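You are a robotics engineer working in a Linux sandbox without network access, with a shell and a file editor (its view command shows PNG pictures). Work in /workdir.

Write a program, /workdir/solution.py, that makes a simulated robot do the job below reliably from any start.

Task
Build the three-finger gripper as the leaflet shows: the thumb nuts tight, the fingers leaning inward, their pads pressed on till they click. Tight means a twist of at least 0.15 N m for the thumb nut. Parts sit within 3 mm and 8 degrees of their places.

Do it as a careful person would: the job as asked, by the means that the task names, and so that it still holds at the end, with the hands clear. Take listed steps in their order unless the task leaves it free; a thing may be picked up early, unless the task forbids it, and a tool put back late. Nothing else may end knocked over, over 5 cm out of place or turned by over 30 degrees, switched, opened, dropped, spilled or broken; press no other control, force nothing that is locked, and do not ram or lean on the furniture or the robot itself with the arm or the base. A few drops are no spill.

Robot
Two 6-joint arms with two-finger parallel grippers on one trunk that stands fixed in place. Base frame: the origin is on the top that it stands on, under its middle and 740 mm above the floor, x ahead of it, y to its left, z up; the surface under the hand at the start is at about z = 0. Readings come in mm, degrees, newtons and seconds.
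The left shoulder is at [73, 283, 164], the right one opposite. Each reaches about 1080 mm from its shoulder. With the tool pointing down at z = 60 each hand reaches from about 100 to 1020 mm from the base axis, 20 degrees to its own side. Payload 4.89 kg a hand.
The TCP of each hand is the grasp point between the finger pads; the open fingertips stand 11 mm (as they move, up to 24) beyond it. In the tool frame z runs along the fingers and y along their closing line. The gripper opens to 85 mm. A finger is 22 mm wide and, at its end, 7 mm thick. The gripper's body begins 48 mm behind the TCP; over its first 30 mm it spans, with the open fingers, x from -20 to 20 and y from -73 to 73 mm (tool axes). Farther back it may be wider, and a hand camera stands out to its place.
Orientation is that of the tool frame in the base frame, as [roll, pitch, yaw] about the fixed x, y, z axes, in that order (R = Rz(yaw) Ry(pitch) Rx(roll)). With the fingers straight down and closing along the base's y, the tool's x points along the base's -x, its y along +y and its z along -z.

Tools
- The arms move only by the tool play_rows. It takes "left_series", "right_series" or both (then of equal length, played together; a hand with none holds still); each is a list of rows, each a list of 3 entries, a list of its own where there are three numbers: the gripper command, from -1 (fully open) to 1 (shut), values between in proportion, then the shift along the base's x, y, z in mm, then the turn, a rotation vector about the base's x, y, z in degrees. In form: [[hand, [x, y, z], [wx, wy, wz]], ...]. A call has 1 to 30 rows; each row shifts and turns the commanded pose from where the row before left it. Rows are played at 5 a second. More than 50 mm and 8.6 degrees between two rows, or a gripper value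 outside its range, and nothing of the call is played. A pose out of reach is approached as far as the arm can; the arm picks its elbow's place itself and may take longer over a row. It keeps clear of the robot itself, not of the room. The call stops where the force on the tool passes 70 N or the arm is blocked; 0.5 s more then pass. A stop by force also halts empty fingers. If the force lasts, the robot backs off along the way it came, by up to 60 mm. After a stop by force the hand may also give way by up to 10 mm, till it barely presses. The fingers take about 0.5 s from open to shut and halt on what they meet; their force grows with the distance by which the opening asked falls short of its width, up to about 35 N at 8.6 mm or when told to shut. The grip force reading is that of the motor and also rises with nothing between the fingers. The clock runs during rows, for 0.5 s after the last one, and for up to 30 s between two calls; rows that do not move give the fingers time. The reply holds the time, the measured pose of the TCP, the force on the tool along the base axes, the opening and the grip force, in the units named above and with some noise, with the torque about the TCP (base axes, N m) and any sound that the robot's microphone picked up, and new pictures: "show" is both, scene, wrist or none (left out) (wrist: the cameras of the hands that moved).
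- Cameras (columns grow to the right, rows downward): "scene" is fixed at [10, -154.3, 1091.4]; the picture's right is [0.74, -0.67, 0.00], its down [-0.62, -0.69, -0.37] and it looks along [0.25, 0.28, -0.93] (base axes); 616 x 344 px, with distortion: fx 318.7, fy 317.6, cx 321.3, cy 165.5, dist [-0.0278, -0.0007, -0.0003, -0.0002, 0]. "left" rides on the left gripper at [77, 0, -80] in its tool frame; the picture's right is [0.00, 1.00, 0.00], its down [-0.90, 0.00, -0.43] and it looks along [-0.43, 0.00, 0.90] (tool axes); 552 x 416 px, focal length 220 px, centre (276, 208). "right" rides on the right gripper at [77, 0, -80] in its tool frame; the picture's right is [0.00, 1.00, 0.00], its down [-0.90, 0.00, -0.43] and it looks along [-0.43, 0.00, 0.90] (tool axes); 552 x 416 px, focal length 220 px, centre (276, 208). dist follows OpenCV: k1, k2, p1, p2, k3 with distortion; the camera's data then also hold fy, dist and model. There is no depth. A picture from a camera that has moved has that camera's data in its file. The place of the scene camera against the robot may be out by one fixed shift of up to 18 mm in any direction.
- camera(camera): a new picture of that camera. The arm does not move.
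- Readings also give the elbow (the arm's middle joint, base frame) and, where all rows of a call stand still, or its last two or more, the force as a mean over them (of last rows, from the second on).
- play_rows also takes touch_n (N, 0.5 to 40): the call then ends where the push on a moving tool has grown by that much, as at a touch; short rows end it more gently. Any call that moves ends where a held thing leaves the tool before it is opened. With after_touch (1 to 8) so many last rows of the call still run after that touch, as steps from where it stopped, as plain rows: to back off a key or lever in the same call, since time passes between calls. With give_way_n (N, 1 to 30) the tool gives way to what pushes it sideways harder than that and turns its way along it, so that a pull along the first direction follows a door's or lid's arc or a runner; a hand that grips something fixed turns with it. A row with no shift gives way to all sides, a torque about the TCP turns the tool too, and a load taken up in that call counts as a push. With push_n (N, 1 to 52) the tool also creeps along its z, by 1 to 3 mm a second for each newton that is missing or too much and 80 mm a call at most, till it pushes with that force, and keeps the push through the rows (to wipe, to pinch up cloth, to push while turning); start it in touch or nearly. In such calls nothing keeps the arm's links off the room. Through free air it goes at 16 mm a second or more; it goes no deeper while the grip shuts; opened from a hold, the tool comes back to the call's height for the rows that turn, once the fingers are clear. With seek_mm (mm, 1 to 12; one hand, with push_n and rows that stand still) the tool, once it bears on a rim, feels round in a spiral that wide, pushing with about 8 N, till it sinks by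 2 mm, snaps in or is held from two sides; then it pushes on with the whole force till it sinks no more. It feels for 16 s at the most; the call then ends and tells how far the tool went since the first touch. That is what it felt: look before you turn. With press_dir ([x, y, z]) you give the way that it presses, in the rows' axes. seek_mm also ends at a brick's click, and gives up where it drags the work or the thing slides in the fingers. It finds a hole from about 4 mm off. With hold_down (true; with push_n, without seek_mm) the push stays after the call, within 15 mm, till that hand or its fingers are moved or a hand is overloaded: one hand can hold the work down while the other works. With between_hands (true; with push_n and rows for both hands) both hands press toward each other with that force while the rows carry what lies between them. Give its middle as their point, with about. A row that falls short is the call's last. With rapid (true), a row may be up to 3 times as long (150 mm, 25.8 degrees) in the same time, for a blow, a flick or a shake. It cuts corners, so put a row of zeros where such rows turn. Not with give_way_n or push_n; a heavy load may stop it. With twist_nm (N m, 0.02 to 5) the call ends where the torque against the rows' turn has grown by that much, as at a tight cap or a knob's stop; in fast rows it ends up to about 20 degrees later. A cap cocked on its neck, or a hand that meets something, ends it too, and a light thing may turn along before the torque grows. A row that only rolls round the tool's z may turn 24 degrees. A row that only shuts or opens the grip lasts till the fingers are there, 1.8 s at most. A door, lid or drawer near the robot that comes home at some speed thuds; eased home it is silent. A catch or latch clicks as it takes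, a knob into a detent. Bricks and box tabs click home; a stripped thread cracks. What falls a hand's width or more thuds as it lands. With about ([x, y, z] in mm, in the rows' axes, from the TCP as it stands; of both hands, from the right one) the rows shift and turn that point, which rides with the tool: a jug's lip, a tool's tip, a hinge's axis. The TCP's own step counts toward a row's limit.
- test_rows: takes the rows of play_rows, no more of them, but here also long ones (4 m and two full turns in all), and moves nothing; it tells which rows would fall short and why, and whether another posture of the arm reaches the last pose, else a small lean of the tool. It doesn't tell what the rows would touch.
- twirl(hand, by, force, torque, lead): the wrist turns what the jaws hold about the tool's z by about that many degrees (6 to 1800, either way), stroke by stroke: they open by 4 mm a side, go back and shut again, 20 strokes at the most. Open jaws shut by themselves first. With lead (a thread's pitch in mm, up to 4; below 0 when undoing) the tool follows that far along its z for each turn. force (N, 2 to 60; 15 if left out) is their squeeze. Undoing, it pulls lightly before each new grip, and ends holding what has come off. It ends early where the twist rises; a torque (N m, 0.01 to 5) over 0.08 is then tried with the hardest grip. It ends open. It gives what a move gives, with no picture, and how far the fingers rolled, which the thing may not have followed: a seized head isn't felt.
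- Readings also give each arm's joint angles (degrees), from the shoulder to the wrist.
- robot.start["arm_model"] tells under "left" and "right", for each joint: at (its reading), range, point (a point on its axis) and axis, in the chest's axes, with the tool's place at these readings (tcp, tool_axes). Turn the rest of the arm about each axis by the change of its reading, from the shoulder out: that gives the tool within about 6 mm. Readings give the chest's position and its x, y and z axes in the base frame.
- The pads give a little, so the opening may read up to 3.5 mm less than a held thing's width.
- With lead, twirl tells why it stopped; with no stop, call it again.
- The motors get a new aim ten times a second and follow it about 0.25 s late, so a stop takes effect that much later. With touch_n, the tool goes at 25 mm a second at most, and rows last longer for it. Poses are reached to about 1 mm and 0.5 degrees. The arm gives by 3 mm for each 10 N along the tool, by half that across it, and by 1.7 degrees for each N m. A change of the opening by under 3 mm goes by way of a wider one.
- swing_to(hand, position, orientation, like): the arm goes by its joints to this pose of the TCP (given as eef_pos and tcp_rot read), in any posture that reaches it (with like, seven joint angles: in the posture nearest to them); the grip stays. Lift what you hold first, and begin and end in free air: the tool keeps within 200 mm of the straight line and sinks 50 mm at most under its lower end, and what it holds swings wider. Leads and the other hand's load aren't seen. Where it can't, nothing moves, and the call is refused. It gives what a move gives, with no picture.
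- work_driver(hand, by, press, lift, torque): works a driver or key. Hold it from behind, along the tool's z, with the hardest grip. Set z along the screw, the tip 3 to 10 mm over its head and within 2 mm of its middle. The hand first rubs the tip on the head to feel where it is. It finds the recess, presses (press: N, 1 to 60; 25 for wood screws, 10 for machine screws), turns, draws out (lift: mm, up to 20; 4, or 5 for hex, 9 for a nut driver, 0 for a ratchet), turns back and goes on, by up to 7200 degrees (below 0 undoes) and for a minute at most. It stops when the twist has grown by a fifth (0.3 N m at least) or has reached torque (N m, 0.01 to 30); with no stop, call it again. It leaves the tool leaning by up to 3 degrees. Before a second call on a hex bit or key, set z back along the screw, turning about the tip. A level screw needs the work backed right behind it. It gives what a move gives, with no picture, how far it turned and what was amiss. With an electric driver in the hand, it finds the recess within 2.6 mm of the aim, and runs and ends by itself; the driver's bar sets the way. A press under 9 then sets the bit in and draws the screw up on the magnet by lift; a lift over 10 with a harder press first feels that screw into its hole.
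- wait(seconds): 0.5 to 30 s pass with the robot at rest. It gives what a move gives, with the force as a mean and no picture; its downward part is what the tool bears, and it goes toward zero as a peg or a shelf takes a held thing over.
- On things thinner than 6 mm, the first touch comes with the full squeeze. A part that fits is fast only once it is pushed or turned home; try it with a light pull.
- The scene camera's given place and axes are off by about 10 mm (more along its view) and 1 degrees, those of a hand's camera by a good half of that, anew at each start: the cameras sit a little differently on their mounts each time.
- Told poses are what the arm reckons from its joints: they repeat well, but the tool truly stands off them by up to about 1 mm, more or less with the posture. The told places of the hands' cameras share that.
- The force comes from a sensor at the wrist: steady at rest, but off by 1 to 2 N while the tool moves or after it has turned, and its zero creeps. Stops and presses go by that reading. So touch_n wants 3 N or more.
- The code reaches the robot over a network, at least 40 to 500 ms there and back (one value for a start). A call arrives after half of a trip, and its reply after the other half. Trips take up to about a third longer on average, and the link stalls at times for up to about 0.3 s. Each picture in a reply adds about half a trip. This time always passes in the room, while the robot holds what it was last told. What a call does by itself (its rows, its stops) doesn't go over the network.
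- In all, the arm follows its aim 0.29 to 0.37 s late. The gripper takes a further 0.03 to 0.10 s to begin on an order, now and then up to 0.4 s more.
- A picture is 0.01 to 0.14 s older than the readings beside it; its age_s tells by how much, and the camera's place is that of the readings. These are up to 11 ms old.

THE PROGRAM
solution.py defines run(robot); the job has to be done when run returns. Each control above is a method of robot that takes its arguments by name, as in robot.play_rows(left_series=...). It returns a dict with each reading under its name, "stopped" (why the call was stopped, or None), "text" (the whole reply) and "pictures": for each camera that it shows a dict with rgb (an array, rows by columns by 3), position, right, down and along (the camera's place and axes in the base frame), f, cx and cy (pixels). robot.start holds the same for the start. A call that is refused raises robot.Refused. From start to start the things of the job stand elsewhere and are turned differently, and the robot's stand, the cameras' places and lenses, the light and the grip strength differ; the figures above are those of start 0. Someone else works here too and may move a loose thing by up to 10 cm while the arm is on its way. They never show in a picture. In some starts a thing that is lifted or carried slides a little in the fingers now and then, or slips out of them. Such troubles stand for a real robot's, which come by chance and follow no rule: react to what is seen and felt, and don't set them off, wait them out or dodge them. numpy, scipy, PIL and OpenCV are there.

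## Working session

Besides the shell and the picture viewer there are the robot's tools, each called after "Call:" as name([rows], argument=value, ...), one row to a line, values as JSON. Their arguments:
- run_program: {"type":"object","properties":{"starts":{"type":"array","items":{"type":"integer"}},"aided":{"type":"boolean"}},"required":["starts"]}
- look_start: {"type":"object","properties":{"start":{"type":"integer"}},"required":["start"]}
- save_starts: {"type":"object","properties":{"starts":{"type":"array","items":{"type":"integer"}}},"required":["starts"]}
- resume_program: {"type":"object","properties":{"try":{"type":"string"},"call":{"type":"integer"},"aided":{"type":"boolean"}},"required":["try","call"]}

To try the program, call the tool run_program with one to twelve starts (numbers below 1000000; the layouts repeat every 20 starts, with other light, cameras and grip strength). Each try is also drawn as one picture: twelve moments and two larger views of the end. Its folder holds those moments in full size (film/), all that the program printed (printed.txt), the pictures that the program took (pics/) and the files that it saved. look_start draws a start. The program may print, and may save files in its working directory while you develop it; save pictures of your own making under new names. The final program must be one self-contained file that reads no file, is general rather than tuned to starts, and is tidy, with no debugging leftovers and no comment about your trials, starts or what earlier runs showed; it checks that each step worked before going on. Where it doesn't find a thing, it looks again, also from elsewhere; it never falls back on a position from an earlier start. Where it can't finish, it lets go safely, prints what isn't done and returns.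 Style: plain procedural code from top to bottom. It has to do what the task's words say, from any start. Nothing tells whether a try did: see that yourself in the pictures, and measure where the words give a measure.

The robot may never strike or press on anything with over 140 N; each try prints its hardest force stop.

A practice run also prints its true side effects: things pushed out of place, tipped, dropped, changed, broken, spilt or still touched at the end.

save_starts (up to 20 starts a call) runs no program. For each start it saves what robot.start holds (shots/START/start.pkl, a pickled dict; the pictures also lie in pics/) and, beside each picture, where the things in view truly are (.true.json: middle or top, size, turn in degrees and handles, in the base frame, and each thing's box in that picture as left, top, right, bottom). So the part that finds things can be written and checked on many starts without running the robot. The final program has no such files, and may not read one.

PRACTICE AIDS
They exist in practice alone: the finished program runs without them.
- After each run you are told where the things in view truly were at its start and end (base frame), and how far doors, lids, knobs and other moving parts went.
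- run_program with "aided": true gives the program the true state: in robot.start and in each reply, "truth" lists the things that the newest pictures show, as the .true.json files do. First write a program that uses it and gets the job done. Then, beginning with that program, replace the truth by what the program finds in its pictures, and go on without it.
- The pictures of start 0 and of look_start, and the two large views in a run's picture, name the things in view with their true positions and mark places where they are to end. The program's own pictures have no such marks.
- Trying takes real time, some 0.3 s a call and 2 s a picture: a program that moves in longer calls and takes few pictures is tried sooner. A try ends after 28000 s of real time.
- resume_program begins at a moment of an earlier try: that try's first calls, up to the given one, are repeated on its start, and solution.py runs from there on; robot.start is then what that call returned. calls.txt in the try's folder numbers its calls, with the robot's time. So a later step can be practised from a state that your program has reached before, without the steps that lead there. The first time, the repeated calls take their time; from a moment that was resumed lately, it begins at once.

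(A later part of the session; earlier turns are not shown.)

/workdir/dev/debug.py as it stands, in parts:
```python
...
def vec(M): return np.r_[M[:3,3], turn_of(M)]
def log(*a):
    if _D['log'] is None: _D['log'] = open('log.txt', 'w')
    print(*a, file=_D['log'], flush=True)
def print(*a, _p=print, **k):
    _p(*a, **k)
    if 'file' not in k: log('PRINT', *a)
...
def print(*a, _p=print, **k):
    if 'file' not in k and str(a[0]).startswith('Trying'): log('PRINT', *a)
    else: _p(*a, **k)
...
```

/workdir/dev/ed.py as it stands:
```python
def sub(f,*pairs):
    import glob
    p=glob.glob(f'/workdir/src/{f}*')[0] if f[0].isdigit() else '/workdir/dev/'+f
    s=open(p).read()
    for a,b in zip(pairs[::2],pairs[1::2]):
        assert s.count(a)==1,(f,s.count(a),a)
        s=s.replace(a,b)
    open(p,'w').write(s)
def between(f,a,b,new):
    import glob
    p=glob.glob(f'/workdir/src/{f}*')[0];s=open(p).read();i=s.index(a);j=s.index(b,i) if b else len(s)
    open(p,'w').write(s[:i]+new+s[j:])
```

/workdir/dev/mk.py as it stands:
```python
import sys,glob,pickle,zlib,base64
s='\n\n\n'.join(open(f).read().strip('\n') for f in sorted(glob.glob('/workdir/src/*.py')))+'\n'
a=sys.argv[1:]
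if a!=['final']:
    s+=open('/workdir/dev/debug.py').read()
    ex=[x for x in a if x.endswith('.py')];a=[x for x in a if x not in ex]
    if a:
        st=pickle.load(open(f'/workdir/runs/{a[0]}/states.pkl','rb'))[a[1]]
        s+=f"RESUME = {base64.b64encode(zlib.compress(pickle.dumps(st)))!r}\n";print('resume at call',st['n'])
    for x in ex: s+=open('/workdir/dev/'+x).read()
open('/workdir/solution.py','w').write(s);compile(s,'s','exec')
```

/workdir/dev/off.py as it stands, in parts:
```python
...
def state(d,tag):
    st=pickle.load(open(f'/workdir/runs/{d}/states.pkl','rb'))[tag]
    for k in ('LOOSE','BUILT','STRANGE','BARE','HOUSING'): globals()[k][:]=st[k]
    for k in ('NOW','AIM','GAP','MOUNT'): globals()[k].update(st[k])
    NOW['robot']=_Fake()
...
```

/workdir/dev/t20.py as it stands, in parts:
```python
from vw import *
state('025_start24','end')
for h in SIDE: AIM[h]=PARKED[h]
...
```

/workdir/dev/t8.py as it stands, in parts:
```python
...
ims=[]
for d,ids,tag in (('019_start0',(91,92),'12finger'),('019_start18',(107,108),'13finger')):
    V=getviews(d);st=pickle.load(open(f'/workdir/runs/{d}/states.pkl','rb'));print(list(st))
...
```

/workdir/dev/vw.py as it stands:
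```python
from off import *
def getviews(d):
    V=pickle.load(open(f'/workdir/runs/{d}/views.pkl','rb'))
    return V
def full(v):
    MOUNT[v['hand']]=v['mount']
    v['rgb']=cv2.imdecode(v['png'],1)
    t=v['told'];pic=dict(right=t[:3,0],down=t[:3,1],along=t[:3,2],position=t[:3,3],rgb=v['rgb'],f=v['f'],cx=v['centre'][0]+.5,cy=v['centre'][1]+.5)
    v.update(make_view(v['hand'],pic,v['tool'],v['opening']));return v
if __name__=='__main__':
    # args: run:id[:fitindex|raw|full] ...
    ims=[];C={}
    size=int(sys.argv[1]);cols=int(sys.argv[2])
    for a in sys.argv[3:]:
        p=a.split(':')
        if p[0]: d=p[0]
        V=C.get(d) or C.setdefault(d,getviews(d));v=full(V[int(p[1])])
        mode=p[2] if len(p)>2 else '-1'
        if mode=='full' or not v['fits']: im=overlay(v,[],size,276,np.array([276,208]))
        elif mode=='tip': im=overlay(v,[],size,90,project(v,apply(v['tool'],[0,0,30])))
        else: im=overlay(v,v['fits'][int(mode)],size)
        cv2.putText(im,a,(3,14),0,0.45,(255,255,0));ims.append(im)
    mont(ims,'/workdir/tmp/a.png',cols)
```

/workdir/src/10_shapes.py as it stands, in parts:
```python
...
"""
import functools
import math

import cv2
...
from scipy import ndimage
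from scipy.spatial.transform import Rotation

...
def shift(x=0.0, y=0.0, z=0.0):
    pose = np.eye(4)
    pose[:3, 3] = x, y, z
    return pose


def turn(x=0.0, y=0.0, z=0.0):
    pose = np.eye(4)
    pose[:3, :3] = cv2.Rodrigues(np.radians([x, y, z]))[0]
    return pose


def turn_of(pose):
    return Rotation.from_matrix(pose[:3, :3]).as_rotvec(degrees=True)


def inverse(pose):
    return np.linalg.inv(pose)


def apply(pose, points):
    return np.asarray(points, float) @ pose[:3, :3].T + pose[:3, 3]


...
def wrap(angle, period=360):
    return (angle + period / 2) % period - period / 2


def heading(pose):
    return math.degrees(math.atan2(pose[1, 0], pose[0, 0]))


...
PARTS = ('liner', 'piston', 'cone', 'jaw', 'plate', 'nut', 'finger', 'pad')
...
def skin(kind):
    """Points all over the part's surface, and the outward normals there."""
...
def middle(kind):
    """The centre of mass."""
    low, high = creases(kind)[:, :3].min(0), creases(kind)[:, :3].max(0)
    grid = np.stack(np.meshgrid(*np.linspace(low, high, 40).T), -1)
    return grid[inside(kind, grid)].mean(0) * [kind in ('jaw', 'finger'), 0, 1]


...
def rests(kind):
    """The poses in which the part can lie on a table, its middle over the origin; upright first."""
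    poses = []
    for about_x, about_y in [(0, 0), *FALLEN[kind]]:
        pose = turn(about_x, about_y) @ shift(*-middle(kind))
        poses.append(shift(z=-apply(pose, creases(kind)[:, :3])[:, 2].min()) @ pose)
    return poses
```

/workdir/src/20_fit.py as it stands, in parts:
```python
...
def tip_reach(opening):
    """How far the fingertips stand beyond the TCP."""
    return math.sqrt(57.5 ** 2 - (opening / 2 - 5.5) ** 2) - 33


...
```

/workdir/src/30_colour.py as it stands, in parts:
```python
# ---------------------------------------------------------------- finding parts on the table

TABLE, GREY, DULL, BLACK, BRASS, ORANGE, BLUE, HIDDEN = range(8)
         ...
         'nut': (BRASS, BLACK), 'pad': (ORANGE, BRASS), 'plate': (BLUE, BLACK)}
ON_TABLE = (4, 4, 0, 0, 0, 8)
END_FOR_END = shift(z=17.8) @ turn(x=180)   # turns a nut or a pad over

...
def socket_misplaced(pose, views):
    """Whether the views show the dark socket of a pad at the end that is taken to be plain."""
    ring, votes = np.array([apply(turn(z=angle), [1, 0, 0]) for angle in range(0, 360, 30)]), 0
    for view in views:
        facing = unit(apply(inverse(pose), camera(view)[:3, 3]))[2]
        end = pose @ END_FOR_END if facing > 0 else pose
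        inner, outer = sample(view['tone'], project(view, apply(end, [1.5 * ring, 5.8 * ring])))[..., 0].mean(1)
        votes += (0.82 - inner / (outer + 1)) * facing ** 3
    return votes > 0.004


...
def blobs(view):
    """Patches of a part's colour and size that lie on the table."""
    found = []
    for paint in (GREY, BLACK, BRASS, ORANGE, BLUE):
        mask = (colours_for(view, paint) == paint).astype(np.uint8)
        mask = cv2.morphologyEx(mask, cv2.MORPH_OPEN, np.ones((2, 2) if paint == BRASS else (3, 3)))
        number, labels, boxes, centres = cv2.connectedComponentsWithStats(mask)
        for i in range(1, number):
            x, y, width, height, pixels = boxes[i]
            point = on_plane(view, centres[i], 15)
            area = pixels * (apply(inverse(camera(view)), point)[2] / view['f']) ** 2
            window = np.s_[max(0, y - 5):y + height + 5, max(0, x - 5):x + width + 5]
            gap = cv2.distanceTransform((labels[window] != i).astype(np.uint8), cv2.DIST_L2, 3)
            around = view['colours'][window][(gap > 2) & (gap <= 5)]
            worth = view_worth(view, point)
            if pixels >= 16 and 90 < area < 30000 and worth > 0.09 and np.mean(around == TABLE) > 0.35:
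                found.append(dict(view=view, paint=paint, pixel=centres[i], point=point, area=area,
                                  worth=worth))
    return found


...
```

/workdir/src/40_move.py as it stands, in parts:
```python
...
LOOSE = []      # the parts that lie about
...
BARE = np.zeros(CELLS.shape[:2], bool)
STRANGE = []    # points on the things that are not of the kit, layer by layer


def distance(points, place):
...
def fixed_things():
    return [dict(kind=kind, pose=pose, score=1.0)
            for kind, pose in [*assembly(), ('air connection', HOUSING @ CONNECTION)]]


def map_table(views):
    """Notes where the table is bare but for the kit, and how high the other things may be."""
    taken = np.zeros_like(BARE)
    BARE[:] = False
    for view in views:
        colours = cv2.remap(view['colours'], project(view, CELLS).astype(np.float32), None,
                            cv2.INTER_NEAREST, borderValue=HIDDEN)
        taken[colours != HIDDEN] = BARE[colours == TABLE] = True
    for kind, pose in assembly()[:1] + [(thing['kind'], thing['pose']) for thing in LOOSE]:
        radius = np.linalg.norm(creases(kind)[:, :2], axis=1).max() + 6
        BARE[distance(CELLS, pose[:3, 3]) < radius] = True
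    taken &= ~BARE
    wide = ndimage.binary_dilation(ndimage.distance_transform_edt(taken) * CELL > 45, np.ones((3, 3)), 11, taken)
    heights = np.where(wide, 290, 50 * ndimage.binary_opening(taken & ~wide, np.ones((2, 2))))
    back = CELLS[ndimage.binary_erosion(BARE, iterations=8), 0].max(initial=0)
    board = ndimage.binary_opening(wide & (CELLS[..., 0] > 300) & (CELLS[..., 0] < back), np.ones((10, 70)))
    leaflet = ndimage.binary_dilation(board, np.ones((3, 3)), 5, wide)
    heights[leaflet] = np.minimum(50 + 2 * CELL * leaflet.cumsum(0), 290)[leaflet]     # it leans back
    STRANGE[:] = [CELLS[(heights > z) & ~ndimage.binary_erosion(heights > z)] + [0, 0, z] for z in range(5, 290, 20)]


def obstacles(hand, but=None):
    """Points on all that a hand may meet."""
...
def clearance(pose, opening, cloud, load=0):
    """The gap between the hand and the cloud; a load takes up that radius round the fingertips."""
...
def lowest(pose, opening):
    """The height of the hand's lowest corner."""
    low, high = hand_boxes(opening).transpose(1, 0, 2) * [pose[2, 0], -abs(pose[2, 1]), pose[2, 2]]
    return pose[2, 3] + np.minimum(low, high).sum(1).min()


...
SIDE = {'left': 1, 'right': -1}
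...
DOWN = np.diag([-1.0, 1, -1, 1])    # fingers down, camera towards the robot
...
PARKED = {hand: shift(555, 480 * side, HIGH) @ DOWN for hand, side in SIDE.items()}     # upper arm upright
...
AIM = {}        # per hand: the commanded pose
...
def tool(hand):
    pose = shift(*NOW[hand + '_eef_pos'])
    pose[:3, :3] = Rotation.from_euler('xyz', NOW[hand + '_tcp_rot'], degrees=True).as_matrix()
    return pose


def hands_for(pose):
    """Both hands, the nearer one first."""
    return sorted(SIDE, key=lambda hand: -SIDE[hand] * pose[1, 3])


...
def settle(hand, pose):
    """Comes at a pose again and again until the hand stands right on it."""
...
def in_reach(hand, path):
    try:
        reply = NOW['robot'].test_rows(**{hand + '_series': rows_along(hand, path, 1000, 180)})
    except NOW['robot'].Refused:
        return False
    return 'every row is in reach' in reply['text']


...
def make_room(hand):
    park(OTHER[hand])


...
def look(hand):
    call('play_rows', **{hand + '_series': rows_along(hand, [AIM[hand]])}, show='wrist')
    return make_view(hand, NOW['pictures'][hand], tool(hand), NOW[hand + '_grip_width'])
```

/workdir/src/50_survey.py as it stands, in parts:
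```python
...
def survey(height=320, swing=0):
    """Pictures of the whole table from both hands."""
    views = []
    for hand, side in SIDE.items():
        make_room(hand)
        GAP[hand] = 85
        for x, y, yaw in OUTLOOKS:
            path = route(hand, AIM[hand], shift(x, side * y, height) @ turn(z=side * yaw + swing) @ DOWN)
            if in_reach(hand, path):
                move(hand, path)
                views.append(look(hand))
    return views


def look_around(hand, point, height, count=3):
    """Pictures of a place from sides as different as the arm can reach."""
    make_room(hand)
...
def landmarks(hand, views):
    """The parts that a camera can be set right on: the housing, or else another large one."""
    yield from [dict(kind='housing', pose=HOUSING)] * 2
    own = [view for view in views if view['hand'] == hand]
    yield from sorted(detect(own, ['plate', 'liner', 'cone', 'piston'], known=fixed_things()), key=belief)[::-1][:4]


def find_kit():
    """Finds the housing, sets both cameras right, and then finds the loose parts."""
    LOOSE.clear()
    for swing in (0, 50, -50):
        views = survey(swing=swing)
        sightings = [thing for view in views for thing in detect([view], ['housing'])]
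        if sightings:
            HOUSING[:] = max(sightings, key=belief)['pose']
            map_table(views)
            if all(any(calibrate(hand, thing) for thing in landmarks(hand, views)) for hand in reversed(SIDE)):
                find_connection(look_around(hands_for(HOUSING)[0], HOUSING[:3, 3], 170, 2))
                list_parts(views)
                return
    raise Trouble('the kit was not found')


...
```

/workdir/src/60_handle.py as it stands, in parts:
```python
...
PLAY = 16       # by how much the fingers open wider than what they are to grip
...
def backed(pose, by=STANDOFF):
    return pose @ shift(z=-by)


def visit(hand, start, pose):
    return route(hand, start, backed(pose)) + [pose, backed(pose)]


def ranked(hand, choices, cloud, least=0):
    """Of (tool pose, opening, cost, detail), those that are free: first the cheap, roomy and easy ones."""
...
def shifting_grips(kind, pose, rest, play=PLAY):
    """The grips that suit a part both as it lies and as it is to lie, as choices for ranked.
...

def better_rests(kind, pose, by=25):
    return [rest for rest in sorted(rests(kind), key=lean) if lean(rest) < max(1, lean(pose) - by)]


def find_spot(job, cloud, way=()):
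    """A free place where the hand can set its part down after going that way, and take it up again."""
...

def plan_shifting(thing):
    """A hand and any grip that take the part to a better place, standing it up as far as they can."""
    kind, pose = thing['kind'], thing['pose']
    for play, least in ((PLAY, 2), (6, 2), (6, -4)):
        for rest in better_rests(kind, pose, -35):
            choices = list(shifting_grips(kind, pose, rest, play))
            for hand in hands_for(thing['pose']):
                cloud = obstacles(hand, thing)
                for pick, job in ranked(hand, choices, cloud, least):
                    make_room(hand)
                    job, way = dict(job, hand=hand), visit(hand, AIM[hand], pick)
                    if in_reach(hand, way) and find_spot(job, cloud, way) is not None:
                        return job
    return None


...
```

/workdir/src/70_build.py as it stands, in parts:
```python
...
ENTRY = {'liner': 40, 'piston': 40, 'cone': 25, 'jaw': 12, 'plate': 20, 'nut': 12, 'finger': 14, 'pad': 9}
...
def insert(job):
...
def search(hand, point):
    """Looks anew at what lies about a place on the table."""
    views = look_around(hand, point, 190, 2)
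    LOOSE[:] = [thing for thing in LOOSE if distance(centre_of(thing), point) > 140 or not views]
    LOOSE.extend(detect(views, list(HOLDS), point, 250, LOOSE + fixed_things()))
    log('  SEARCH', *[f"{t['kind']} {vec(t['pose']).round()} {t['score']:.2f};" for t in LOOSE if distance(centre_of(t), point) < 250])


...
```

```bash
cd /workdir/dev && cp -r ../src ../src_bak_026 && cat > /tmp/e1.py <<'E'
import sys; sys.path.insert(0,'/workdir/dev')
from ed import *
sub('40', '''STRANGE = []    # points on the things that are not of the kit, layer by layer
''','''STRANGE = []    # points on the things that are not of the kit, layer by layer
SURVEYED = []   # the views that the table is mapped from
''','def map_table(views):','def map_table():','''    for view in views:
        colours = cv2.remap''','''    for view in SURVEYED:
        colours = cv2.remap''')
sub('50','''                views.append(look(hand))
    return views


def look_around''','''                views.append(look(hand))
    SURVEYED.extend(views)
    return views


def look_around''','''    LOOSE.clear()
''','''    LOOSE.clear()
    SURVEYED.clear()
''','''            map_table(views)
''','''            map_table()
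''','''known=fixed_things())
    map_table(views)''','''known=fixed_things())
    map_table()''')
sub('30','''            if pixels >= 16 and 90 < area < 30000 and worth > 0.09 and np.mean(around == TABLE) > 0.35:
                found.append(dict(view=view, paint=paint, pixel=centres[i], point=point, area=area,
                                  worth=worth))''','''            if (pixels >= 16 and 90 < area < 30000 and worth > 0.09 and math.hypot(*point[:2]) > POST
                    and np.mean(around == TABLE) > 0.35):
                found.append(dict(view=view, paint=paint, pixel=centres[i], point=point, area=area, worth=worth))''',
'''ON_TABLE = (4, 4, 0, 0, 0, 8)
''','''ON_TABLE = (4, 4, 0, 0, 0, 8)               # the slack for fitting a part that lies on the table
POST = 60                                   # the robot's own post stands within this of the base's origin
''')
sub('60','''def better_rests(kind''','''def rough_grips(kind, pose, play):
    """Further choices for ranked: across the part's middle, wherever the fingers meet it opposite each other."""
    centre, points = apply(pose, middle(kind)), apply(pose, skin(kind)[0])
    rest = shift(*-centre[:2], -points[:, 2].min()) @ pose
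    for yaw, tilt in itertools.product(range(0, 360, 5), (0, -20, 20, -40, 40)):
        tips = shift(*centre) @ turn(z=yaw) @ turn(y=tilt) @ DOWN @ shift(z=4)
        local = apply(inverse(tips), points)
        local = local[(abs(local[:, 0]) < 11) & (local[:, 2] < 0)]
        ends = np.array([local[:, 1].min(), local[:, 1].max()])
        near, far = [local[abs(local[:, 1] - end) < 1, ::2] for end in ends]
        width = np.ptp(ends) + 1
        if width + play < 85 and len(near) + len(far) > 80 and cdist(near, far).min() < 4:
            pick = tips @ shift(0, ends.mean(), -tip_reach(width))
            pick = shift(z=max(0, 1.2 - lowest(pick, width))) @ pick
            job = dict(kind=kind, grip=inverse(pose) @ pick, width=width, opening=width + play, rest=rest)
            yield pick, job['opening'], abs(tilt) / 3, job


def better_rests(kind''')
between('60','def plan_shifting','# ------------','''def ways_to_shift(kind, pose):
    """Sets of grips, each with the room that they have to leave: from the best to the last resort."""
    for play, least in ((PLAY, 2), (6, 2), (6, -4)):
        for rest in better_rests(kind, pose, -35):
            yield list(shifting_grips(kind, pose, rest, play)), least
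        if play < PLAY:
            yield list(rough_grips(kind, pose, play)), least


def plan_shifting(thing):
    """A hand and any grip that take the part to a better place, standing it up as far as they can."""
    for choices, least in ways_to_shift(thing['kind'], thing['pose']):
        for hand in hands_for(thing['pose']):
            cloud = obstacles(hand, thing)
            for pick, job in ranked(hand, choices, cloud, least):
                make_room(hand)
                job, way = dict(job, hand=hand), visit(hand, AIM[hand], pick)
                if in_reach(hand, way) and find_spot(job, cloud, way) is not None:
                    return job
    return None


''')
sub('10','import functools\n','import functools\nimport itertools\n','from scipy.spatial.transform','from scipy.spatial.distance import cdist\nfrom scipy.spatial.transform')
E
python3 /tmp/e1.py && cat > t23.py <<'E'
from vw import *
state('025_start24','end')
for h in SIDE: AIM[h]=PARKED[h]
t=[t for t in LOOSE if t['kind']=='finger' and t['pose'][0,3]>500][0]
print(vec(t['pose']))
def rep():
    t0=time.time();j=plan_shifting(t)
    print(j and (j['hand'],j['width'],j['opening'],vec(t['pose']@j['grip']@DOWN),clearance(t['pose']@j['grip'],j['opening'],obstacles(j['hand'],t))),time.time()-t0)
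rep()
L=list(LOOSE)
state('025_start24','13finger');LOOSE[:]=L
for h in SIDE: AIM[h]=PARKED[h]
rep()
for k in PARTS:
    for r in rests(k):
        t0=time.time();c=list(rough_grips(k,r,6))
        print(k,turn_of(r).round(),len(c),sorted({(round(wrap(heading(p@DOWN),180)),round(j['width'])) for p,o,cost,j in c if cost==0})[:9],round(time.time()-t0,1))
E
python3 t23.py
```

```text
[550.95  16.37  10.16 -93.75  -7.95   7.41]
('left', np.float64(51.5532625084693), np.float64(57.5532625084693), array([544.4 ,  40.81,  24.58,   1.75, -19.95,   9.9 ]), np.float64(13.62138386883673)) 2.406907320022583
('left', np.float64(53.17299760577321), np.float64(59.17299760577321), array([550.52,  42.  ,  25.28,   0.  ,  -0.  ,   5.  ]), np.float64(24.137307879017705)) 2.0976195335388184
liner [0. 0. 0.] 360 [(-90, 44), (-85, 44), (-80, 44), (-75, 44), (-70, 44), (-65, 44), (-60, 44), (-55, 44), (-50, 44)] 0.1
liner [ 0. 90.  0.] 60 [(-90, 28), (-85, 30), (-5, 46), (0, 44), (5, 46), (85, 30), (90, 28)] 0.1
piston [0. 0. 0.] 360 [(-90, 36), (-85, 37), (-80, 37), (-75, 37), (-70, 37), (-65, 37), (-60, 37), (-55, 37), (-50, 37)] 0.1
piston [ 0. 90.  0.] 128 [(-90, 52), (-85, 53), (-80, 54), (-75, 55), (-15, 38), (-10, 38), (-5, 37), (0, 36), (5, 37)] 0.1
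piston [  0. 109.   0.] 52 [(-90, 40), (-10, 38), (-5, 37), (0, 36), (5, 37), (10, 38), (90, 40)] 0.1
cone [0. 0. 0.] 0 [] 0.1
cone [  0. 106.   0.] 10 [(-90, 26), (90, 26)] 0.1
cone [  0. 180.   0.] 20 [(-45, 32), (45, 31)] 0.1
jaw [0. 0. 0.] 82 [(-90, 33), (-85, 34), (-80, 35), (-5, 18), (0, 16), (5, 18), (80, 35), (85, 34), (90, 33)] 0.1
jaw [90.  0.  0.] 120 [(-90, 33), (-85, 34), (-80, 34), (-75, 35), (-70, 35), (-65, 35), (-15, 34), (-10, 33), (-5, 33)] 0.1
jaw [-90.  -0.  -0.] 118 [(-90, 33), (-85, 34), (-80, 35), (-5, 34), (0, 32), (5, 33), (10, 33), (15, 34), (65, 35)] 0.1
jaw [ 0. 90.  0.] 210 [(-90, 32), (-85, 33), (-80, 34), (-75, 34), (-70, 34), (-65, 34), (-20, 20), (-15, 18), (-10, 18)] 0.1
jaw [ -0. -90.  -0.] 184 [(-90, 32), (-85, 33), (-80, 34), (-75, 34), (-70, 34), (-65, 34), (-20, 20), (-15, 18), (-10, 18)] 0.1
jaw [  -0. -136.   -0.] 30 [(-5, 18), (0, 16), (5, 18)] 0.0
plate [0. 0. 0.] 0 [] 0.1
plate [  0. -50.   0.] 0 [] 0.1
plate [  0. 180.   0.] 0 [] 0.1
nut [0. 0. 0.] 360 [(-90, 20), (-85, 20), (-80, 21), (-75, 21), (-70, 21), (-65, 21), (-60, 21), (-55, 21), (-50, 20)] 0.1
nut [ 0. 90.  0.] 100 [(-90, 18), (-85, 19), (-80, 20), (-10, 22), (-5, 21), (0, 20), (5, 21), (10, 22), (80, 21)] 0.0
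nut [ 0. 53.  0.] 50 [(-10, 22), (-5, 21), (0, 20), (5, 21), (10, 22)] 0.0
nut [  0. 180.   0.] 360 [(-90, 20), (-85, 20), (-80, 21), (-75, 21), (-70, 21), (-65, 21), (-60, 21), (-55, 21), (-50, 21)] 0.1
finger [0. 0. 0.] 27 [] 0.1
finger [94.  0.  0.] 36 [(-50, 31), (-10, 44), (0, 51)] 0.1
finger [-94.  -0.  -0.] 36 [(0, 51), (10, 44), (50, 31)] 0.1
finger [ 0. 74.  0.] 38 [(-10, 20), (-5, 19), (0, 18), (5, 19), (10, 20)] 0.1
finger [ -0. -90.  -0.] 108 [(-90, 51), (-85, 52), (-80, 52), (-75, 52), (-10, 20), (-5, 19), (0, 18), (5, 19), (10, 20)] 0.1
finger [  -0. -121.   -0.] 42 [(-10, 20), (-5, 19), (0, 18), (5, 19), (10, 20)] 0.1
pad [0. 0. 0.] 360 [(-90, 17), (-85, 17), (-80, 17), (-75, 17), (-70, 17), (-65, 17), (-60, 17), (-55, 17), (-50, 17)] 0.1
pad [ 0. 90.  0.] 80 [(-90, 18), (-85, 19), (-80, 21), (-5, 18), (0, 17), (5, 18), (80, 21), (85, 19), (90, 18)] 0.1
pad [  0. 180.   0.] 360 [(-90, 17), (-85, 17), (-80, 17), (-75, 17), (-70, 17), (-65, 17), (-60, 17), (-55, 17), (-50, 17)] 0.1
```

```bash
cd /workdir/dev && python3 -c "
from ed import *
sub('60','width = np.ptp(ends) + 1','width = float(np.ptp(ends)) + 1')" && python3 mk.py 025_start24 end && cat t22.py && tail -3 ../runs/025_start24/calls.txt | cut -c1-200
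```

```text
resume at call 2354
from vw import *
import re,collections
def nums(l): return np.array([float(x) for x in re.findall(r'\[([^\]]*)\]',l)[-1].split()])
for kind in ('liner','pad'):
  for d in [g.split('/')[-1] for a in sys.argv[1:] for g in sorted(glob.glob('/workdir/runs/'+a+'*'))]:
    L=open(f'/workdir/runs/{d}/log.txt').read();o=[]
    for j in L.split('JOB ')[1:]:
        k,h=j.split()[:2]
        if k!=kind or 'INSERT' not in j: continue
        ls=j.split('\n');I=[i for i,l in enumerate(ls) if 'INSERT' in l]
        p=nums([l for l in ls if 'HAND pick' in l][0]);hd=nums([l for l in ls[:I[0]] if 'HAND held' in l][-1])
        if k=='liner':
            S=[nums(l) for l in ls[:I[1] if len(I)>1 else None] if 'SEEK' in l]
            o.append(f"{h[0]} p{p[:2].round(1)} h{hd[:2].round(1)} i{nums(ls[I[0]])[:3].round(1)}"+(f" s{S[1][:3].round(1)}" if len(S)>1 else ''))
        else: o.append(f"{h[0]}{len(I)} h{(p+hd)[:2].round(1)} {(PROBES[len(I)-1][:2,3]+nums(ls[I[-1]])[:2]).round(1)}")
    print(d[9:],re.sub(' +',' ',' | '.join(o)).replace('[ ','['))
2352 1660.2 s play_rows
2353 1661.4 s play_rows
2354 1663.0 s play_rows
```

Call:
resume_program(try="025_start24", call=2354, aided=true)

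```text
start 24: the program ran to its end; ended at 2235 s after 352 calls; force stops 0; side effects: none; picture: runs/026_start24/film.png
truly, at the start (base frame, mm): gripper housing middle [341.0, -107.0, 35.0], turned -97.0 degrees; cylinder liner middle [209.0, 52.0, 14.0], turned -142.0 degrees; piston middle [442.0, 308.0, 26.0], turned -97.0 degrees; wedge cone middle [405.0, 135.0, 12.0], turned -10.0 degrees; cover plate middle [188.0, -76.0, 10.0], turned -82.0 degrees; sliding jaw middle [503.0, 327.0, 16.0], turned -27.0 degrees; gripper finger middle [189.0, 240.0, 26.0], turned 2.0 degrees; sliding jaw middle [260.0, 429.0, 16.0], turned -54.0 degrees; gripper finger middle [497.0, 57.0, 26.0], turned -39.0 degrees; sliding jaw middle [557.0, 200.0, 16.0], turned 24.0 degrees; gripper finger middle [125.0, 52.0, 26.0], turned -92.0 degrees; thumb nut middle [481.0, 105.0, 9.0], turned -175.0 degrees; finger pad middle [149.0, -286.0, 10.0], turned -105.0 degrees; thumb nut middle [222.0, -307.0, 9.0], turned 99.0 degrees; finger pad middle [484.0, -139.0, 10.0], turned 74.0 degrees; thumb nut middle [513.0, -233.0, 9.0], turned 162.0 degrees
truly, at the end (base frame, mm): gripper housing middle [341.0, -110.0, 35.0], turned -100.0 degrees; piston middle [347.0, -94.0, 38.0], turned -138.0 degrees; wedge cone middle [347.0, -95.0, 52.0], turned -50.0 degrees; cover plate middle [357.0, -97.0, 62.0], turned -101.0 degrees; sliding jaw middle [358.0, -127.0, 56.0], turned 20.0 degrees; gripper finger middle [309.0, -87.0, 85.0], turned -100.0 degrees; sliding jaw middle [312.0, -88.0, 56.0], turned -100.0 degrees; gripper finger middle [371.0, -66.0, 85.0], turned 140.0 degrees; gripper finger middle [359.0, -130.0, 85.0], turned 20.0 degrees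; thumb nut middle [389.0, -102.0, 66.0], turned 178.0 degrees; finger pad middle [356.0, -121.0, 111.0], turned -116.0 degrees; thumb nut middle [331.0, -53.0, 66.0], turned 122.0 degrees; finger pad middle [319.0, -89.0, 111.0], turned 33.0 degrees; thumb nut middle [318.0, -128.0, 66.0], turned -146.0 degrees; finger pad middle [364.0, -73.0, 111.0], turned -20.0 degrees; magnifying glass middle [688.0, -520.0, 9.0], turned -70.0 degrees
```

```bash
cd /workdir/dev && python3 t22.py 024 025 | head -20 | cut -c1-260
```

```text
0 l p[0.1 -0.5] h[-0.4 -0.2] i[0.2 -0. 0.3]
12 l p[0.1 0.3] h[-0.3 -0.1] i[-0.6 0.1 -18.4] s[4.6 0.1 -11. ] | r p[0.3 0.5] h[-0.2 0. ] i[-0.2 0.4 -18.4] s[0.7 0.1 -5. ]
14 r p[0.2 -0. ] h[-0.4 -0.3] i[-0.4 0.1 -17.3] s[0.1 -0.4 -4.6] | l p[0.2 -0.2] h[-0.8 -0.3] i[-0.4 -0.5 -0.4]
15 l p[0.1 0. ] h[0.3 0.4] i[-0. 0.4 -17.7] s[1.1 0.7 -3.7] | l p[0. -0.1] h[0.4 -0.2] i[-0.1 0.1 -18.4] s[0.8 0.6 -5.1]
16 l p[0. -0.] h[-0.7 0. ] i[-0.4 -0.3 -0.1]
17 l p[-0. -0.8] h[-0.6 0.2] i[0.1 -0.2 -0.1]
19 l p[0. -0.2] h[-0.6 -0.2] i[0.1 -0.3 0. ]
3 l p[0.1 -0. ] h[-0.3 -0. ] i[-0. -0.3 0.7]
7 l p[0.2 0.4] h[-0.4 0.1] i[-0.5 -0.2 0. ]
21 l p[-0. -0.] h[-0.4 -0.1] i[-0.2 -0. 0.2]
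22 l p[-0. -0.6] h[-0.4 0.1] i[0.1 -0.2 0.3]
24 l p[0.1 -0.3] h[-0.2 -0.1] i[-0.2 -0.4 -0.6]
25 r p[0. 0.8] h[-0.2 -0.1] i[0.8 0.4 0.2]
26 r p[0. 0.5] h[-0.5 -0. ] i[0.1 0.5 0.1]
28 l p[-0.6 -0.2] h[1. -0.2] i[-0.2 -0.2 -18.1] s[-1. -1.7 1.3]
29 r p[-0.1 0.4] h[0.1 -0. ] i[0.3 0.4 0.2]
30 l p[-0.2 0.1] h[-0.6 -0.5] i[0. 0. 0.2]
31 l p[0.2 -0. ] h[-1. -0.7] i[-0.3 -0.3 -6.2] s[-1.1 -1.1 1.7]
33 r p[-0. -0.1] h[-0.5 -1. ] i[0.1 -0.1 -18.5] s[5.7 0. -11.6] | r p[-0.2 0.2] h[0.2 -0.9] i[-0.6 0.5 -18.5] s[-0.9 -1.3 -16.5] | r p[-0.1 -0.3] h[0.6 -0.1] i[-0.1 -0.3 -18.7] s[4.7 -0.4 -12. ] | r p[-0. 0.4] h[0.3 -1.5] i[0.3 -0. -17.9] s[5.6 -0.5 -12.2] | r
38 l p[0. 0.2] h[0. -0.1] i[-0. -0.2 -18.2] s[5.1 -0.5 -10.8] | r p[-0.1 0.1] h[-0.3 -0.3] i[-0.4 0. -0.1]
```

```bash
cd /workdir/dev && cat > t24.py <<'E'
from vw import *
import re
def g(l,k): return np.array([float(x) for x in re.search(' '+k+r'\[([^\]]*)\]',l).group(1).split(',')])
def nums(l): return np.array([float(x) for x in re.findall(r'\[([^\]]*)\]',l)[-1].split()])
for d in [q.split('/')[-1] for a in sys.argv[2:] for q in sorted(glob.glob('/workdir/runs/'+a+'*'))]:
    ls=open(f'/workdir/runs/{d}/log.txt').read().split('\n')
    for i,l in enumerate(ls):
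        if 'INSERT '+sys.argv[1] in l and nums(l)[2]<-4:
            a,b=ls[i-2],ls[i-1]
            R=Rotation.from_euler('xyz',g(b,'r'),degrees=True).as_matrix()
            F=(g(b,'F')-g(a,'F'))@R;T=(g(b,'T')-g(a,'T'))@R
            S=[]
            for m in ls[i+1:i+14]:
                if 'INSERT' in m: break
                if 'SEEK' in m: S.append(nums(m)[:3].round(1))
            print(d[4:],nums(l)[:3].round(1),'F',F.round(1),'T',T.round(3),'c',(np.array([-T[1],T[0]])/F[2]*1000).round(),*S[1:2])
E
python3 t24.py liner 022 023 024 025 | cut -c1-150
```

```text
start3 [ -0.    0.2 -18.3] F [-0.3  0.2 -1.8] T [ 0.03  0.14 -0.03] c [ 81. -18.] [ 1.1 -0.5  0.5]
start12 [ -0.6   0.1 -18.4] F [ 1.3  0.3 -2. ] T [ 0.01 -0.16 -0.02] c [-81.  -7.] [  4.6   0.1 -11. ]
start12 [ -0.2   0.4 -18.4] F [ 0.9 -0.7 -2.5] T [-0.06 -0.18 -0.06] c [-71.  23.] [ 0.7  0.1 -5. ]
start14 [ -0.4   0.1 -17.3] F [-0.4  0.8 -1.8] T [ 0.02  0.07 -0.01] c [38. -9.] [ 0.1 -0.4 -4.6]
start14 [ -0.7  -0.3 -17.1] F [-0.6 -0.5 -1.7] T [-0.04  0.05 -0.02] c [27. 24.] [-1.8  0.6 -8.2]
start14 [ -0.2  -0.2 -16.4] F [ 1.2 -2.2 -1.3] T [ 0.   -0.14 -0.  ] c [-106.   -3.] [  2.6   2.1 -10.6]
start14 [ -0.6   0.1 -16.1] F [ 0.5 -0.5 -1.3] T [-0.01 -0.08  0.  ] c [-60.   9.] [  0.8  -0.6 -12.5]
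start15 [ -0.    0.4 -17.7] F [-0.5  0.   0.4] T [-0.01  0.09 -0.  ] c [-229.  -31.] [ 1.1  0.7 -3.7]
start15 [  0.1   0.  -17. ] F [-0.2 -0.7 -1.9] T [-0.11  0.04 -0.  ] c [22. 57.] [ 2.6 -0.8 -3.9]
start15 [ -0.2   0.1 -17.1] F [-0.3  0.5  2.5] T [-0.    0.01 -0.01] c [-6. -0.] [ 0.9 -1.2 -3.2]
start15 [  0.1  -0.4 -16.6] F [-0.6  2.2 -4.3] T [ 0.3   0.1  -0.04] c [ 25. -71.] [ 3.2 -0.7 -3.6]
start15 [ -0.1   0.1 -18.4] F [ 0.3  0.8 -1.2] T [ 0.1  -0.09  0.01] c [-76. -88.] [ 0.8  0.6 -5.1]
start28 [ -0.2  -0.2 -18.1] F [ 0.3 -0.6 -1.1] T [-0.07 -0.06  0.01] c [-52.  68.] [-1.  -1.7  1.3]
start31 [-0.3 -0.3 -6.2] F [ 0.  -0.1 -1.8] T [ 0.   -0.    0.02] c [-0. -0.] [-1.1 -1.1  1.7]
start33 [  0.1  -0.1 -18.5] F [ 1.  -3.6 -1.4] T [-0.53 -0.12 -0.07] c [-87. 373.] [  5.7   0.  -11.6]
start33 [ -0.6   0.5 -18.5] F [ 1.8 -2.  -1.5] T [-0.33 -0.24 -0.03] c [-158.  221.] [ -0.9  -1.3 -16.5]
start33 [ -0.1  -0.3 -18.7] F [ 0.2  1.6 -2.9] T [ 0.26 -0.03 -0.01] c [ -9. -91.] [  4.7  -0.4 -12. ]
start33 [  0.3  -0.  -17.9] F [ 0.7 -3.6  1. ] T [-0.55  0.42 -0.07] c [-426. -555.] [  5.6  -0.5 -12.2]
start33 [ -0.4  -0.5 -18.2] F [-1.7 -1.7 -1.6] T [-0.14  0.28  0.05] c [173.  88.] [-0.  -0.6  1.7]
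start38 [ -0.   -0.2 -18.2] F [ 0.2  0.2 -2.1] T [ 0.08 -0.02 -0.05] c [ -9. -39.] [  5.1  -0.5 -10.8]
```

```bash
cd /workdir/dev && python3 -c "
from ed import *
sub('70','''    settle(hand, backed(place, ENTRY[kind] + 3))
''','''    settle(hand, backed(place, ENTRY[kind] + 3))
    if kind == 'liner' and not play(hand, [backed(place, ENTRY[kind] - 2.5)], stride=1, touch_n=3.5):
        log('    RIM', vec(inverse(goal) @ tool(hand)))
        return False    # any push on the rim would tip it in the fingers
''',\"PROBES[:None if kind == 'pad' else 6]\",\"PROBES[:None if kind in ('liner', 'pad') else 6]\")" && printf '\nSTEPS[1:] = []\n' > x9.py && python3 mk.py x9.py
```

```text
(no output)
```

Call:
run_program(starts=[12,14,15,28,33,38], aided=true)

```text
start 12: the program ran to its end; ended at 237 s after 126 calls; force stops 0; side effects: none; picture: runs/027_start12/film.png
truly, at the start (base frame, mm): gripper housing middle [232.0, 48.0, 35.0], turned -13.0 degrees; cylinder liner middle [260.0, 273.0, 14.0], turned -64.0 degrees; piston middle [373.0, -241.0, 26.0], turned 37.0 degrees; wedge cone middle [593.0, 317.0, 12.0], turned 88.0 degrees; cover plate middle [137.0, -284.0, 10.0], turned 162.0 degrees; sliding jaw middle [363.0, 58.0, 16.0], turned -112.0 degrees; gripper finger middle [258.0, 185.0, 26.0], turned 23.0 degrees; sliding jaw middle [526.0, 88.0, 16.0], turned 143.0 degrees; gripper finger middle [491.0, 2.0, 26.0], turned -53.0 degrees; sliding jaw middle [397.0, 189.0, 16.0], turned 43.0 degrees; gripper finger middle [377.0, 311.0, 26.0], turned 65.0 degrees; thumb nut middle [414.0, -76.0, 9.0], turned 69.0 degrees; finger pad middle [413.0, -128.0, 10.0], turned -65.0 degrees; thumb nut middle [148.0, -75.0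, 9.0], turned -15.0 degrees; finger pad middle [481.0, -142.0, 10.0], turned -69.0 degrees; thumb nut middle [529.0, -319.0, 9.0], turned 120.0 degrees
truly, at the end (base frame, mm): gripper housing middle [232.0, 48.0, 35.0], turned -13.0 degrees; cylinder liner middle [217.0, 54.0, 26.0], turned -108.0 degrees; piston middle [373.0, -241.0, 26.0], turned 37.0 degrees; wedge cone middle [593.0, 317.0, 12.0], turned 88.0 degrees; cover plate middle [137.0, -284.0, 10.0], turned 162.0 degrees; sliding jaw middle [363.0, 58.0, 16.0], turned -112.0 degrees; gripper finger middle [258.0, 185.0, 26.0], turned 23.0 degrees; sliding jaw middle [526.0, 88.0, 16.0], turned 143.0 degrees; gripper finger middle [491.0, 2.0, 26.0], turned -53.0 degrees; sliding jaw middle [397.0, 189.0, 16.0], turned 43.0 degrees; gripper finger middle [377.0, 311.0, 26.0], turned 65.0 degrees; thumb nut middle [414.0, -76.0, 9.0], turned 69.0 degrees; finger pad middle [413.0, -128.0, 10.0], turned -65.0 degrees; thumb nut middle [148.0, -75.0, 9.0], turned -15.0 degrees; finger pad middle [481.0, -142.0, 10.0], turned -69.0 degrees; thumb nut middle [529.0, -319.0, 9.0], turned 120.0 degrees

start 14: the program ran to its end; ended at 283 s after 186 calls; force stops 0; side effects: none; picture: runs/027_start14/film.png
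truly, at the start (base frame, mm): gripper housing middle [359.0, -176.0, 35.0], turned -89.0 degrees; cylinder liner middle [312.0, -36.0, 14.0], turned -161.0 degrees; piston middle [263.0, 225.0, 26.0], turned -4.0 degrees; wedge cone middle [245.0, -118.0, 12.0], turned -78.0 degrees; cover plate middle [453.0, -374.0, 10.0], turned 36.0 degrees; sliding jaw middle [141.0, -55.0, 16.0], turned -20.0 degrees; gripper finger middle [417.0, 145.0, 26.0], turned -46.0 degrees; sliding jaw middle [383.0, -43.0, 16.0], turned 130.0 degrees; gripper finger middle [399.0, 214.0, 26.0], turned -160.0 degrees; sliding jaw middle [473.0, -95.0, 16.0], turned 40.0 degrees; gripper finger middle [584.0, 77.0, 26.0], turned 103.0 degrees; thumb nut middle [193.0, -233.0, 9.0], turned 124.0 degrees; finger pad middle [318.0, -295.0, 10.0], turned -136.0 degrees; thumb nut middle [299.0, -347.0, 9.0], turned 62.0 degrees; finger pad middle [241.0, -519.0, 10.0], turned 33.0 degrees; thumb nut middle [206.0, -276.0, 9.0], turned 161.0 degrees
truly, at the end (base frame, mm): gripper housing middle [359.0, -176.0, 35.0], turned -89.0 degrees; cylinder liner middle [361.0, -159.0, 26.0], turned 113.0 degrees; piston middle [263.0, 225.0, 26.0], turned -4.0 degrees; wedge cone middle [245.0, -118.0, 12.0], turned -78.0 degrees; cover plate middle [453.0, -374.0, 10.0], turned 36.0 degrees; gripper finger middle [417.0, 145.0, 26.0], turned -46.0 degrees; sliding jaw middle [383.0, -43.0, 16.0], turned 130.0 degrees; gripper finger middle [399.0, 214.0, 26.0], turned -160.0 degrees; sliding jaw middle [473.0, -95.0, 16.0], turned 40.0 degrees; gripper finger middle [584.0, 77.0, 26.0], turned 103.0 degrees; thumb nut middle [193.0, -233.0, 9.0], turned 124.0 degrees; finger pad middle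 [318.0, -295.0, 10.0], turned -136.0 degrees; thumb nut middle [299.0, -347.0, 9.0], turned 62.0 degrees; finger pad middle [241.0, -519.0, 10.0], turned 33.0 degrees; thumb nut middle [206.0, -276.0, 9.0], turned 161.0 degrees; finger pad middle [264.0, -434.0, 10.0], turned 142.0 degrees

start 15: the program ran to its end; ended at 200 s after 124 calls; force stops 0; side effects: none; picture: runs/027_start15/film.png
truly, at the start (base frame, mm): gripper housing middle [303.0, -85.0, 35.0], turned 19.0 degrees; cylinder liner middle [255.0, 186.0, 14.0], turned 101.0 degrees; piston middle [314.0, 37.0, 26.0], turned 167.0 degrees; wedge cone middle [514.0, 366.0, 12.0], turned 10.0 degrees; cover plate middle [386.0, -256.0, 10.0], turned -174.0 degrees; sliding jaw middle [397.0, 102.0, 16.0], turned -133.0 degrees; gripper finger middle [404.0, 268.0, 26.0], turned 121.0 degrees; sliding jaw middle [372.0, 32.0, 16.0], turned 104.0 degrees; gripper finger middle [146.0, 219.0, 26.0], turned 152.0 degrees; sliding jaw middle [454.0, 146.0, 16.0], turned -111.0 degrees; gripper finger middle [174.0, 102.0, 26.0], turned 173.0 degrees; thumb nut middle [246.0, -304.0, 9.0], turned 146.0 degrees; finger pad middle [247.0, -215.0, 10.0], turned 77.0 degrees; thumb nut middle [478.0, -68.0, 9.0], turned -151.0 degrees; finger pad middle [514.0, 47.0, 10.0], turned 47.0 degrees; thumb nut middle [453.0, 15.0, 9.0], turned 116.0 degrees
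truly, at the end (base frame, mm): gripper housing middle [303.0, -85.0, 35.0], turned 19.0 degrees; cylinder liner middle [288.0, -89.0, 26.0], turned 94.0 degrees; piston middle [314.0, 37.0, 26.0], turned 167.0 degrees; wedge cone middle [514.0, 366.0, 12.0], turned 10.0 degrees; cover plate middle [386.0, -256.0, 10.0], turned -174.0 degrees; sliding jaw middle [397.0, 102.0, 16.0], turned -133.0 degrees; gripper finger middle [404.0, 268.0, 26.0], turned 121.0 degrees; sliding jaw middle [372.0, 32.0, 16.0], turned 104.0 degrees; sliding jaw middle [454.0, 146.0, 16.0], turned -111.0 degrees; thumb nut middle [246.0, -304.0, 9.0], turned 146.0 degrees; finger pad middle [247.0, -215.0, 10.0], turned 77.0 degrees; thumb nut middle [478.0, -68.0, 9.0], turned -151.0 degrees; finger pad middle [514.0, 47.0, 10.0], turned 47.0 degrees; thumb nut middle [453.0, 15.0, 9.0], turned 116.0 degrees; finger pad middle [388.0, -364.0, 10.0], turned 168.0 degrees; parts bin middle [668.0, 520.0, 63.0], turned -90.0 degrees

start 28: the program ran to its end; ended at 271 s after 147 calls; force stops 0; side effects: none; picture: runs/027_start28/film.png
truly, at the start (base frame, mm): gripper housing middle [397.0, -52.0, 35.0], turned -154.0 degrees; cylinder liner middle [192.0, 167.0, 14.0], turned -151.0 degrees; piston middle [206.0, 34.0, 26.0], turned 11.0 degrees; wedge cone middle [186.0, -106.0, 12.0], turned 175.0 degrees; cover plate middle [495.0, -431.0, 10.0], turned 162.0 degrees; gripper finger middle [318.0, 237.0, 26.0], turned 99.0 degrees; sliding jaw middle [337.0, 125.0, 16.0], turned -113.0 degrees; gripper finger middle [403.0, 169.0, 26.0], turned 4.0 degrees; sliding jaw middle [517.0, 360.0, 16.0], turned -40.0 degrees; gripper finger middle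 [263.0, 170.0, 26.0], turned -81.0 degrees; thumb nut middle [282.0, -219.0, 9.0], turned 84.0 degrees; finger pad middle [528.0, -57.0, 10.0], turned -160.0 degrees; thumb nut middle [373.0, -191.0, 9.0], turned 149.0 degrees; finger pad middle [557.0, -200.0, 10.0], turned 172.0 degrees; thumb nut middle [169.0, -207.0, 9.0], turned -22.0 degrees; finger pad middle [608.0, -212.0, 10.0], turned -2.0 degrees
truly, at the end (base frame, mm): gripper housing middle [397.0, -52.0, 35.0], turned -154.0 degrees; cylinder liner middle [412.0, -47.0, 26.0], turned -154.0 degrees; piston middle [206.0, 34.0, 26.0], turned 11.0 degrees; wedge cone middle [186.0, -106.0, 12.0], turned 175.0 degrees; cover plate middle [495.0, -431.0, 10.0], turned 162.0 degrees; gripper finger middle [318.0, 237.0, 26.0], turned 99.0 degrees; sliding jaw middle [337.0, 125.0, 16.0], turned -113.0 degrees; gripper finger middle [403.0, 169.0, 26.0], turned 4.0 degrees; sliding jaw middle [517.0, 360.0, 16.0], turned -40.0 degrees; gripper finger middle [263.0, 170.0, 26.0], turned -81.0 degrees; thumb nut middle [282.0, -219.0, 9.0], turned 84.0 degrees; finger pad middle [528.0, -57.0, 10.0], turned -160.0 degrees; thumb nut middle [373.0, -191.0, 9.0], turned 149.0 degrees; finger pad middle [557.0, -200.0, 10.0], turned 172.0 degrees; thumb nut middle [169.0, -207.0, 9.0], turned -22.0 degrees; finger pad middle [608.0, -212.0, 10.0], turned -2.0 degrees

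start 33: the program ran to its end; ended at 493 s after 317 calls; force stops 0; side effects: none; picture: runs/027_start33/film.png
truly, at the start (base frame, mm): gripper housing middle [203.0, -355.0, 35.0], turned 174.0 degrees; cylinder liner middle [248.0, 299.0, 14.0], turned 151.0 degrees; piston middle [471.0, 89.0, 26.0], turned -149.0 degrees; wedge cone middle [179.0, 12.0, 12.0], turned -170.0 degrees; cover plate middle [410.0, -260.0, 10.0], turned -11.0 degrees; sliding jaw middle [384.0, 174.0, 16.0], turned 107.0 degrees; gripper finger middle [317.0, 363.0, 26.0], turned -10.0 degrees; sliding jaw middle [306.0, -2.0, 16.0], turned 111.0 degrees; gripper finger middle [190.0, 89.0, 26.0], turned 135.0 degrees; sliding jaw middle [360.0, 96.0, 16.0], turned -176.0 degrees; gripper finger middle [401.0, 445.0, 26.0], turned 28.0 degrees; thumb nut middle [474.0, -407.0, 9.0], turned 25.0 degrees; finger pad middle [397.0, 13.0, 10.0], turned 180.0 degrees; thumb nut middle [410.0, 96.0, 9.0], turned -127.0 degrees; finger pad middle [460.0, -124.0, 10.0], turned -123.0 degrees; thumb nut middle [110.0, -169.0, 9.0], turned 82.0 degrees
truly, at the end (base frame, mm): gripper housing middle [365.0, -440.0, 35.0], turned 171.0 degrees; cylinder liner middle [381.0, -444.0, 26.0], turned 22.0 degrees; piston middle [471.0, 89.0, 26.0], turned -149.0 degrees; cover plate middle [410.0, -260.0, 10.0], turned -11.0 degrees; sliding jaw middle [384.0, 174.0, 16.0], turned 107.0 degrees; gripper finger middle [317.0, 363.0, 26.0], turned -10.0 degrees; sliding jaw middle [306.0, -2.0, 16.0], turned 111.0 degrees; gripper finger middle [190.0, 89.0, 26.0], turned 135.0 degrees; sliding jaw middle [360.0, 96.0, 16.0], turned -176.0 degrees; gripper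 finger middle [401.0, 445.0, 26.0], turned 28.0 degrees; thumb nut middle [474.0, -407.0, 9.0], turned 25.0 degrees; finger pad middle [397.0, 13.0, 10.0], turned 180.0 degrees; thumb nut middle [410.0, 96.0, 9.0], turned -127.0 degrees; finger pad middle [460.0, -124.0, 10.0], turned -123.0 degrees; finger pad middle [317.0, -311.0, 10.0], turned -107.0 degrees; parts bin middle [668.0, 520.0, 63.0], turned -90.0 degrees

start 38: the program ran to its end; ended at 421 s after 244 calls; force stops 0; side effects: none; picture: runs/027_start38/film.png
truly, at the start (base frame, mm): cylinder liner middle [252.0, 1.0, 14.0], turned 171.0 degrees; piston middle [426.0, -14.0, 26.0], turned -27.0 degrees; wedge cone middle [211.0, 151.0, 12.0], turned 87.0 degrees; cover plate middle [439.0, -387.0, 10.0], turned 69.0 degrees; sliding jaw middle [346.0, 82.0, 16.0], turned 135.0 degrees; gripper finger middle [447.0, 146.0, 26.0], turned 26.0 degrees; sliding jaw middle [362.0, 268.0, 16.0], turned 83.0 degrees; gripper finger middle [423.0, 255.0, 26.0], turned 30.0 degrees; sliding jaw middle [501.0, 124.0, 16.0], turned 109.0 degrees; gripper finger middle [243.0, 203.0, 26.0], turned -58.0 degrees; thumb nut middle [480.0, -272.0, 9.0], turned 17.0 degrees; finger pad middle [337.0, -165.0, 10.0], turned -17.0 degrees; finger pad middle [212.0, -195.0, 10.0], turned -164.0 degrees; thumb nut middle [288.0, -123.0, 9.0], turned 156.0 degrees; finger pad middle [377.0, -91.0, 10.0], turned -172.0 degrees; leaflet middle [637.0, -69.0, 133.0], turned -91.0 degrees
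truly, at the end (base frame, mm): gripper housing middle [197.0, -92.0, 35.0], turned 0.0 degrees; cylinder liner middle [181.0, -89.0, 26.0], turned -159.0 degrees; piston middle [426.0, -14.0, 26.0], turned -27.0 degrees; wedge cone middle [211.0, 151.0, 12.0], turned 87.0 degrees; cover plate middle [439.0, -387.0, 10.0], turned 69.0 degrees; sliding jaw middle [346.0, 82.0, 16.0], turned 135.0 degrees; gripper finger middle [447.0, 146.0, 26.0], turned 26.0 degrees; sliding jaw middle [362.0, 268.0, 16.0], turned 83.0 degrees; gripper finger middle [423.0, 255.0, 26.0], turned 30.0 degrees; sliding jaw middle [501.0, 124.0, 16.0], turned 109.0 degrees; gripper finger middle [243.0, 203.0, 26.0], turned -58.0 degrees; thumb nut middle [480.0, -272.0, 9.0], turned 17.0 degrees; finger pad middle [337.0, -165.0, 10.0], turned -17.0 degrees; thumb nut middle [288.0, -123.0, 9.0], turned 156.0 degrees; finger pad middle [377.0, -91.0, 10.0], turned -172.0 degrees; parts bin middle [618.0, 470.0, 63.0], turned -90.0 degrees
```

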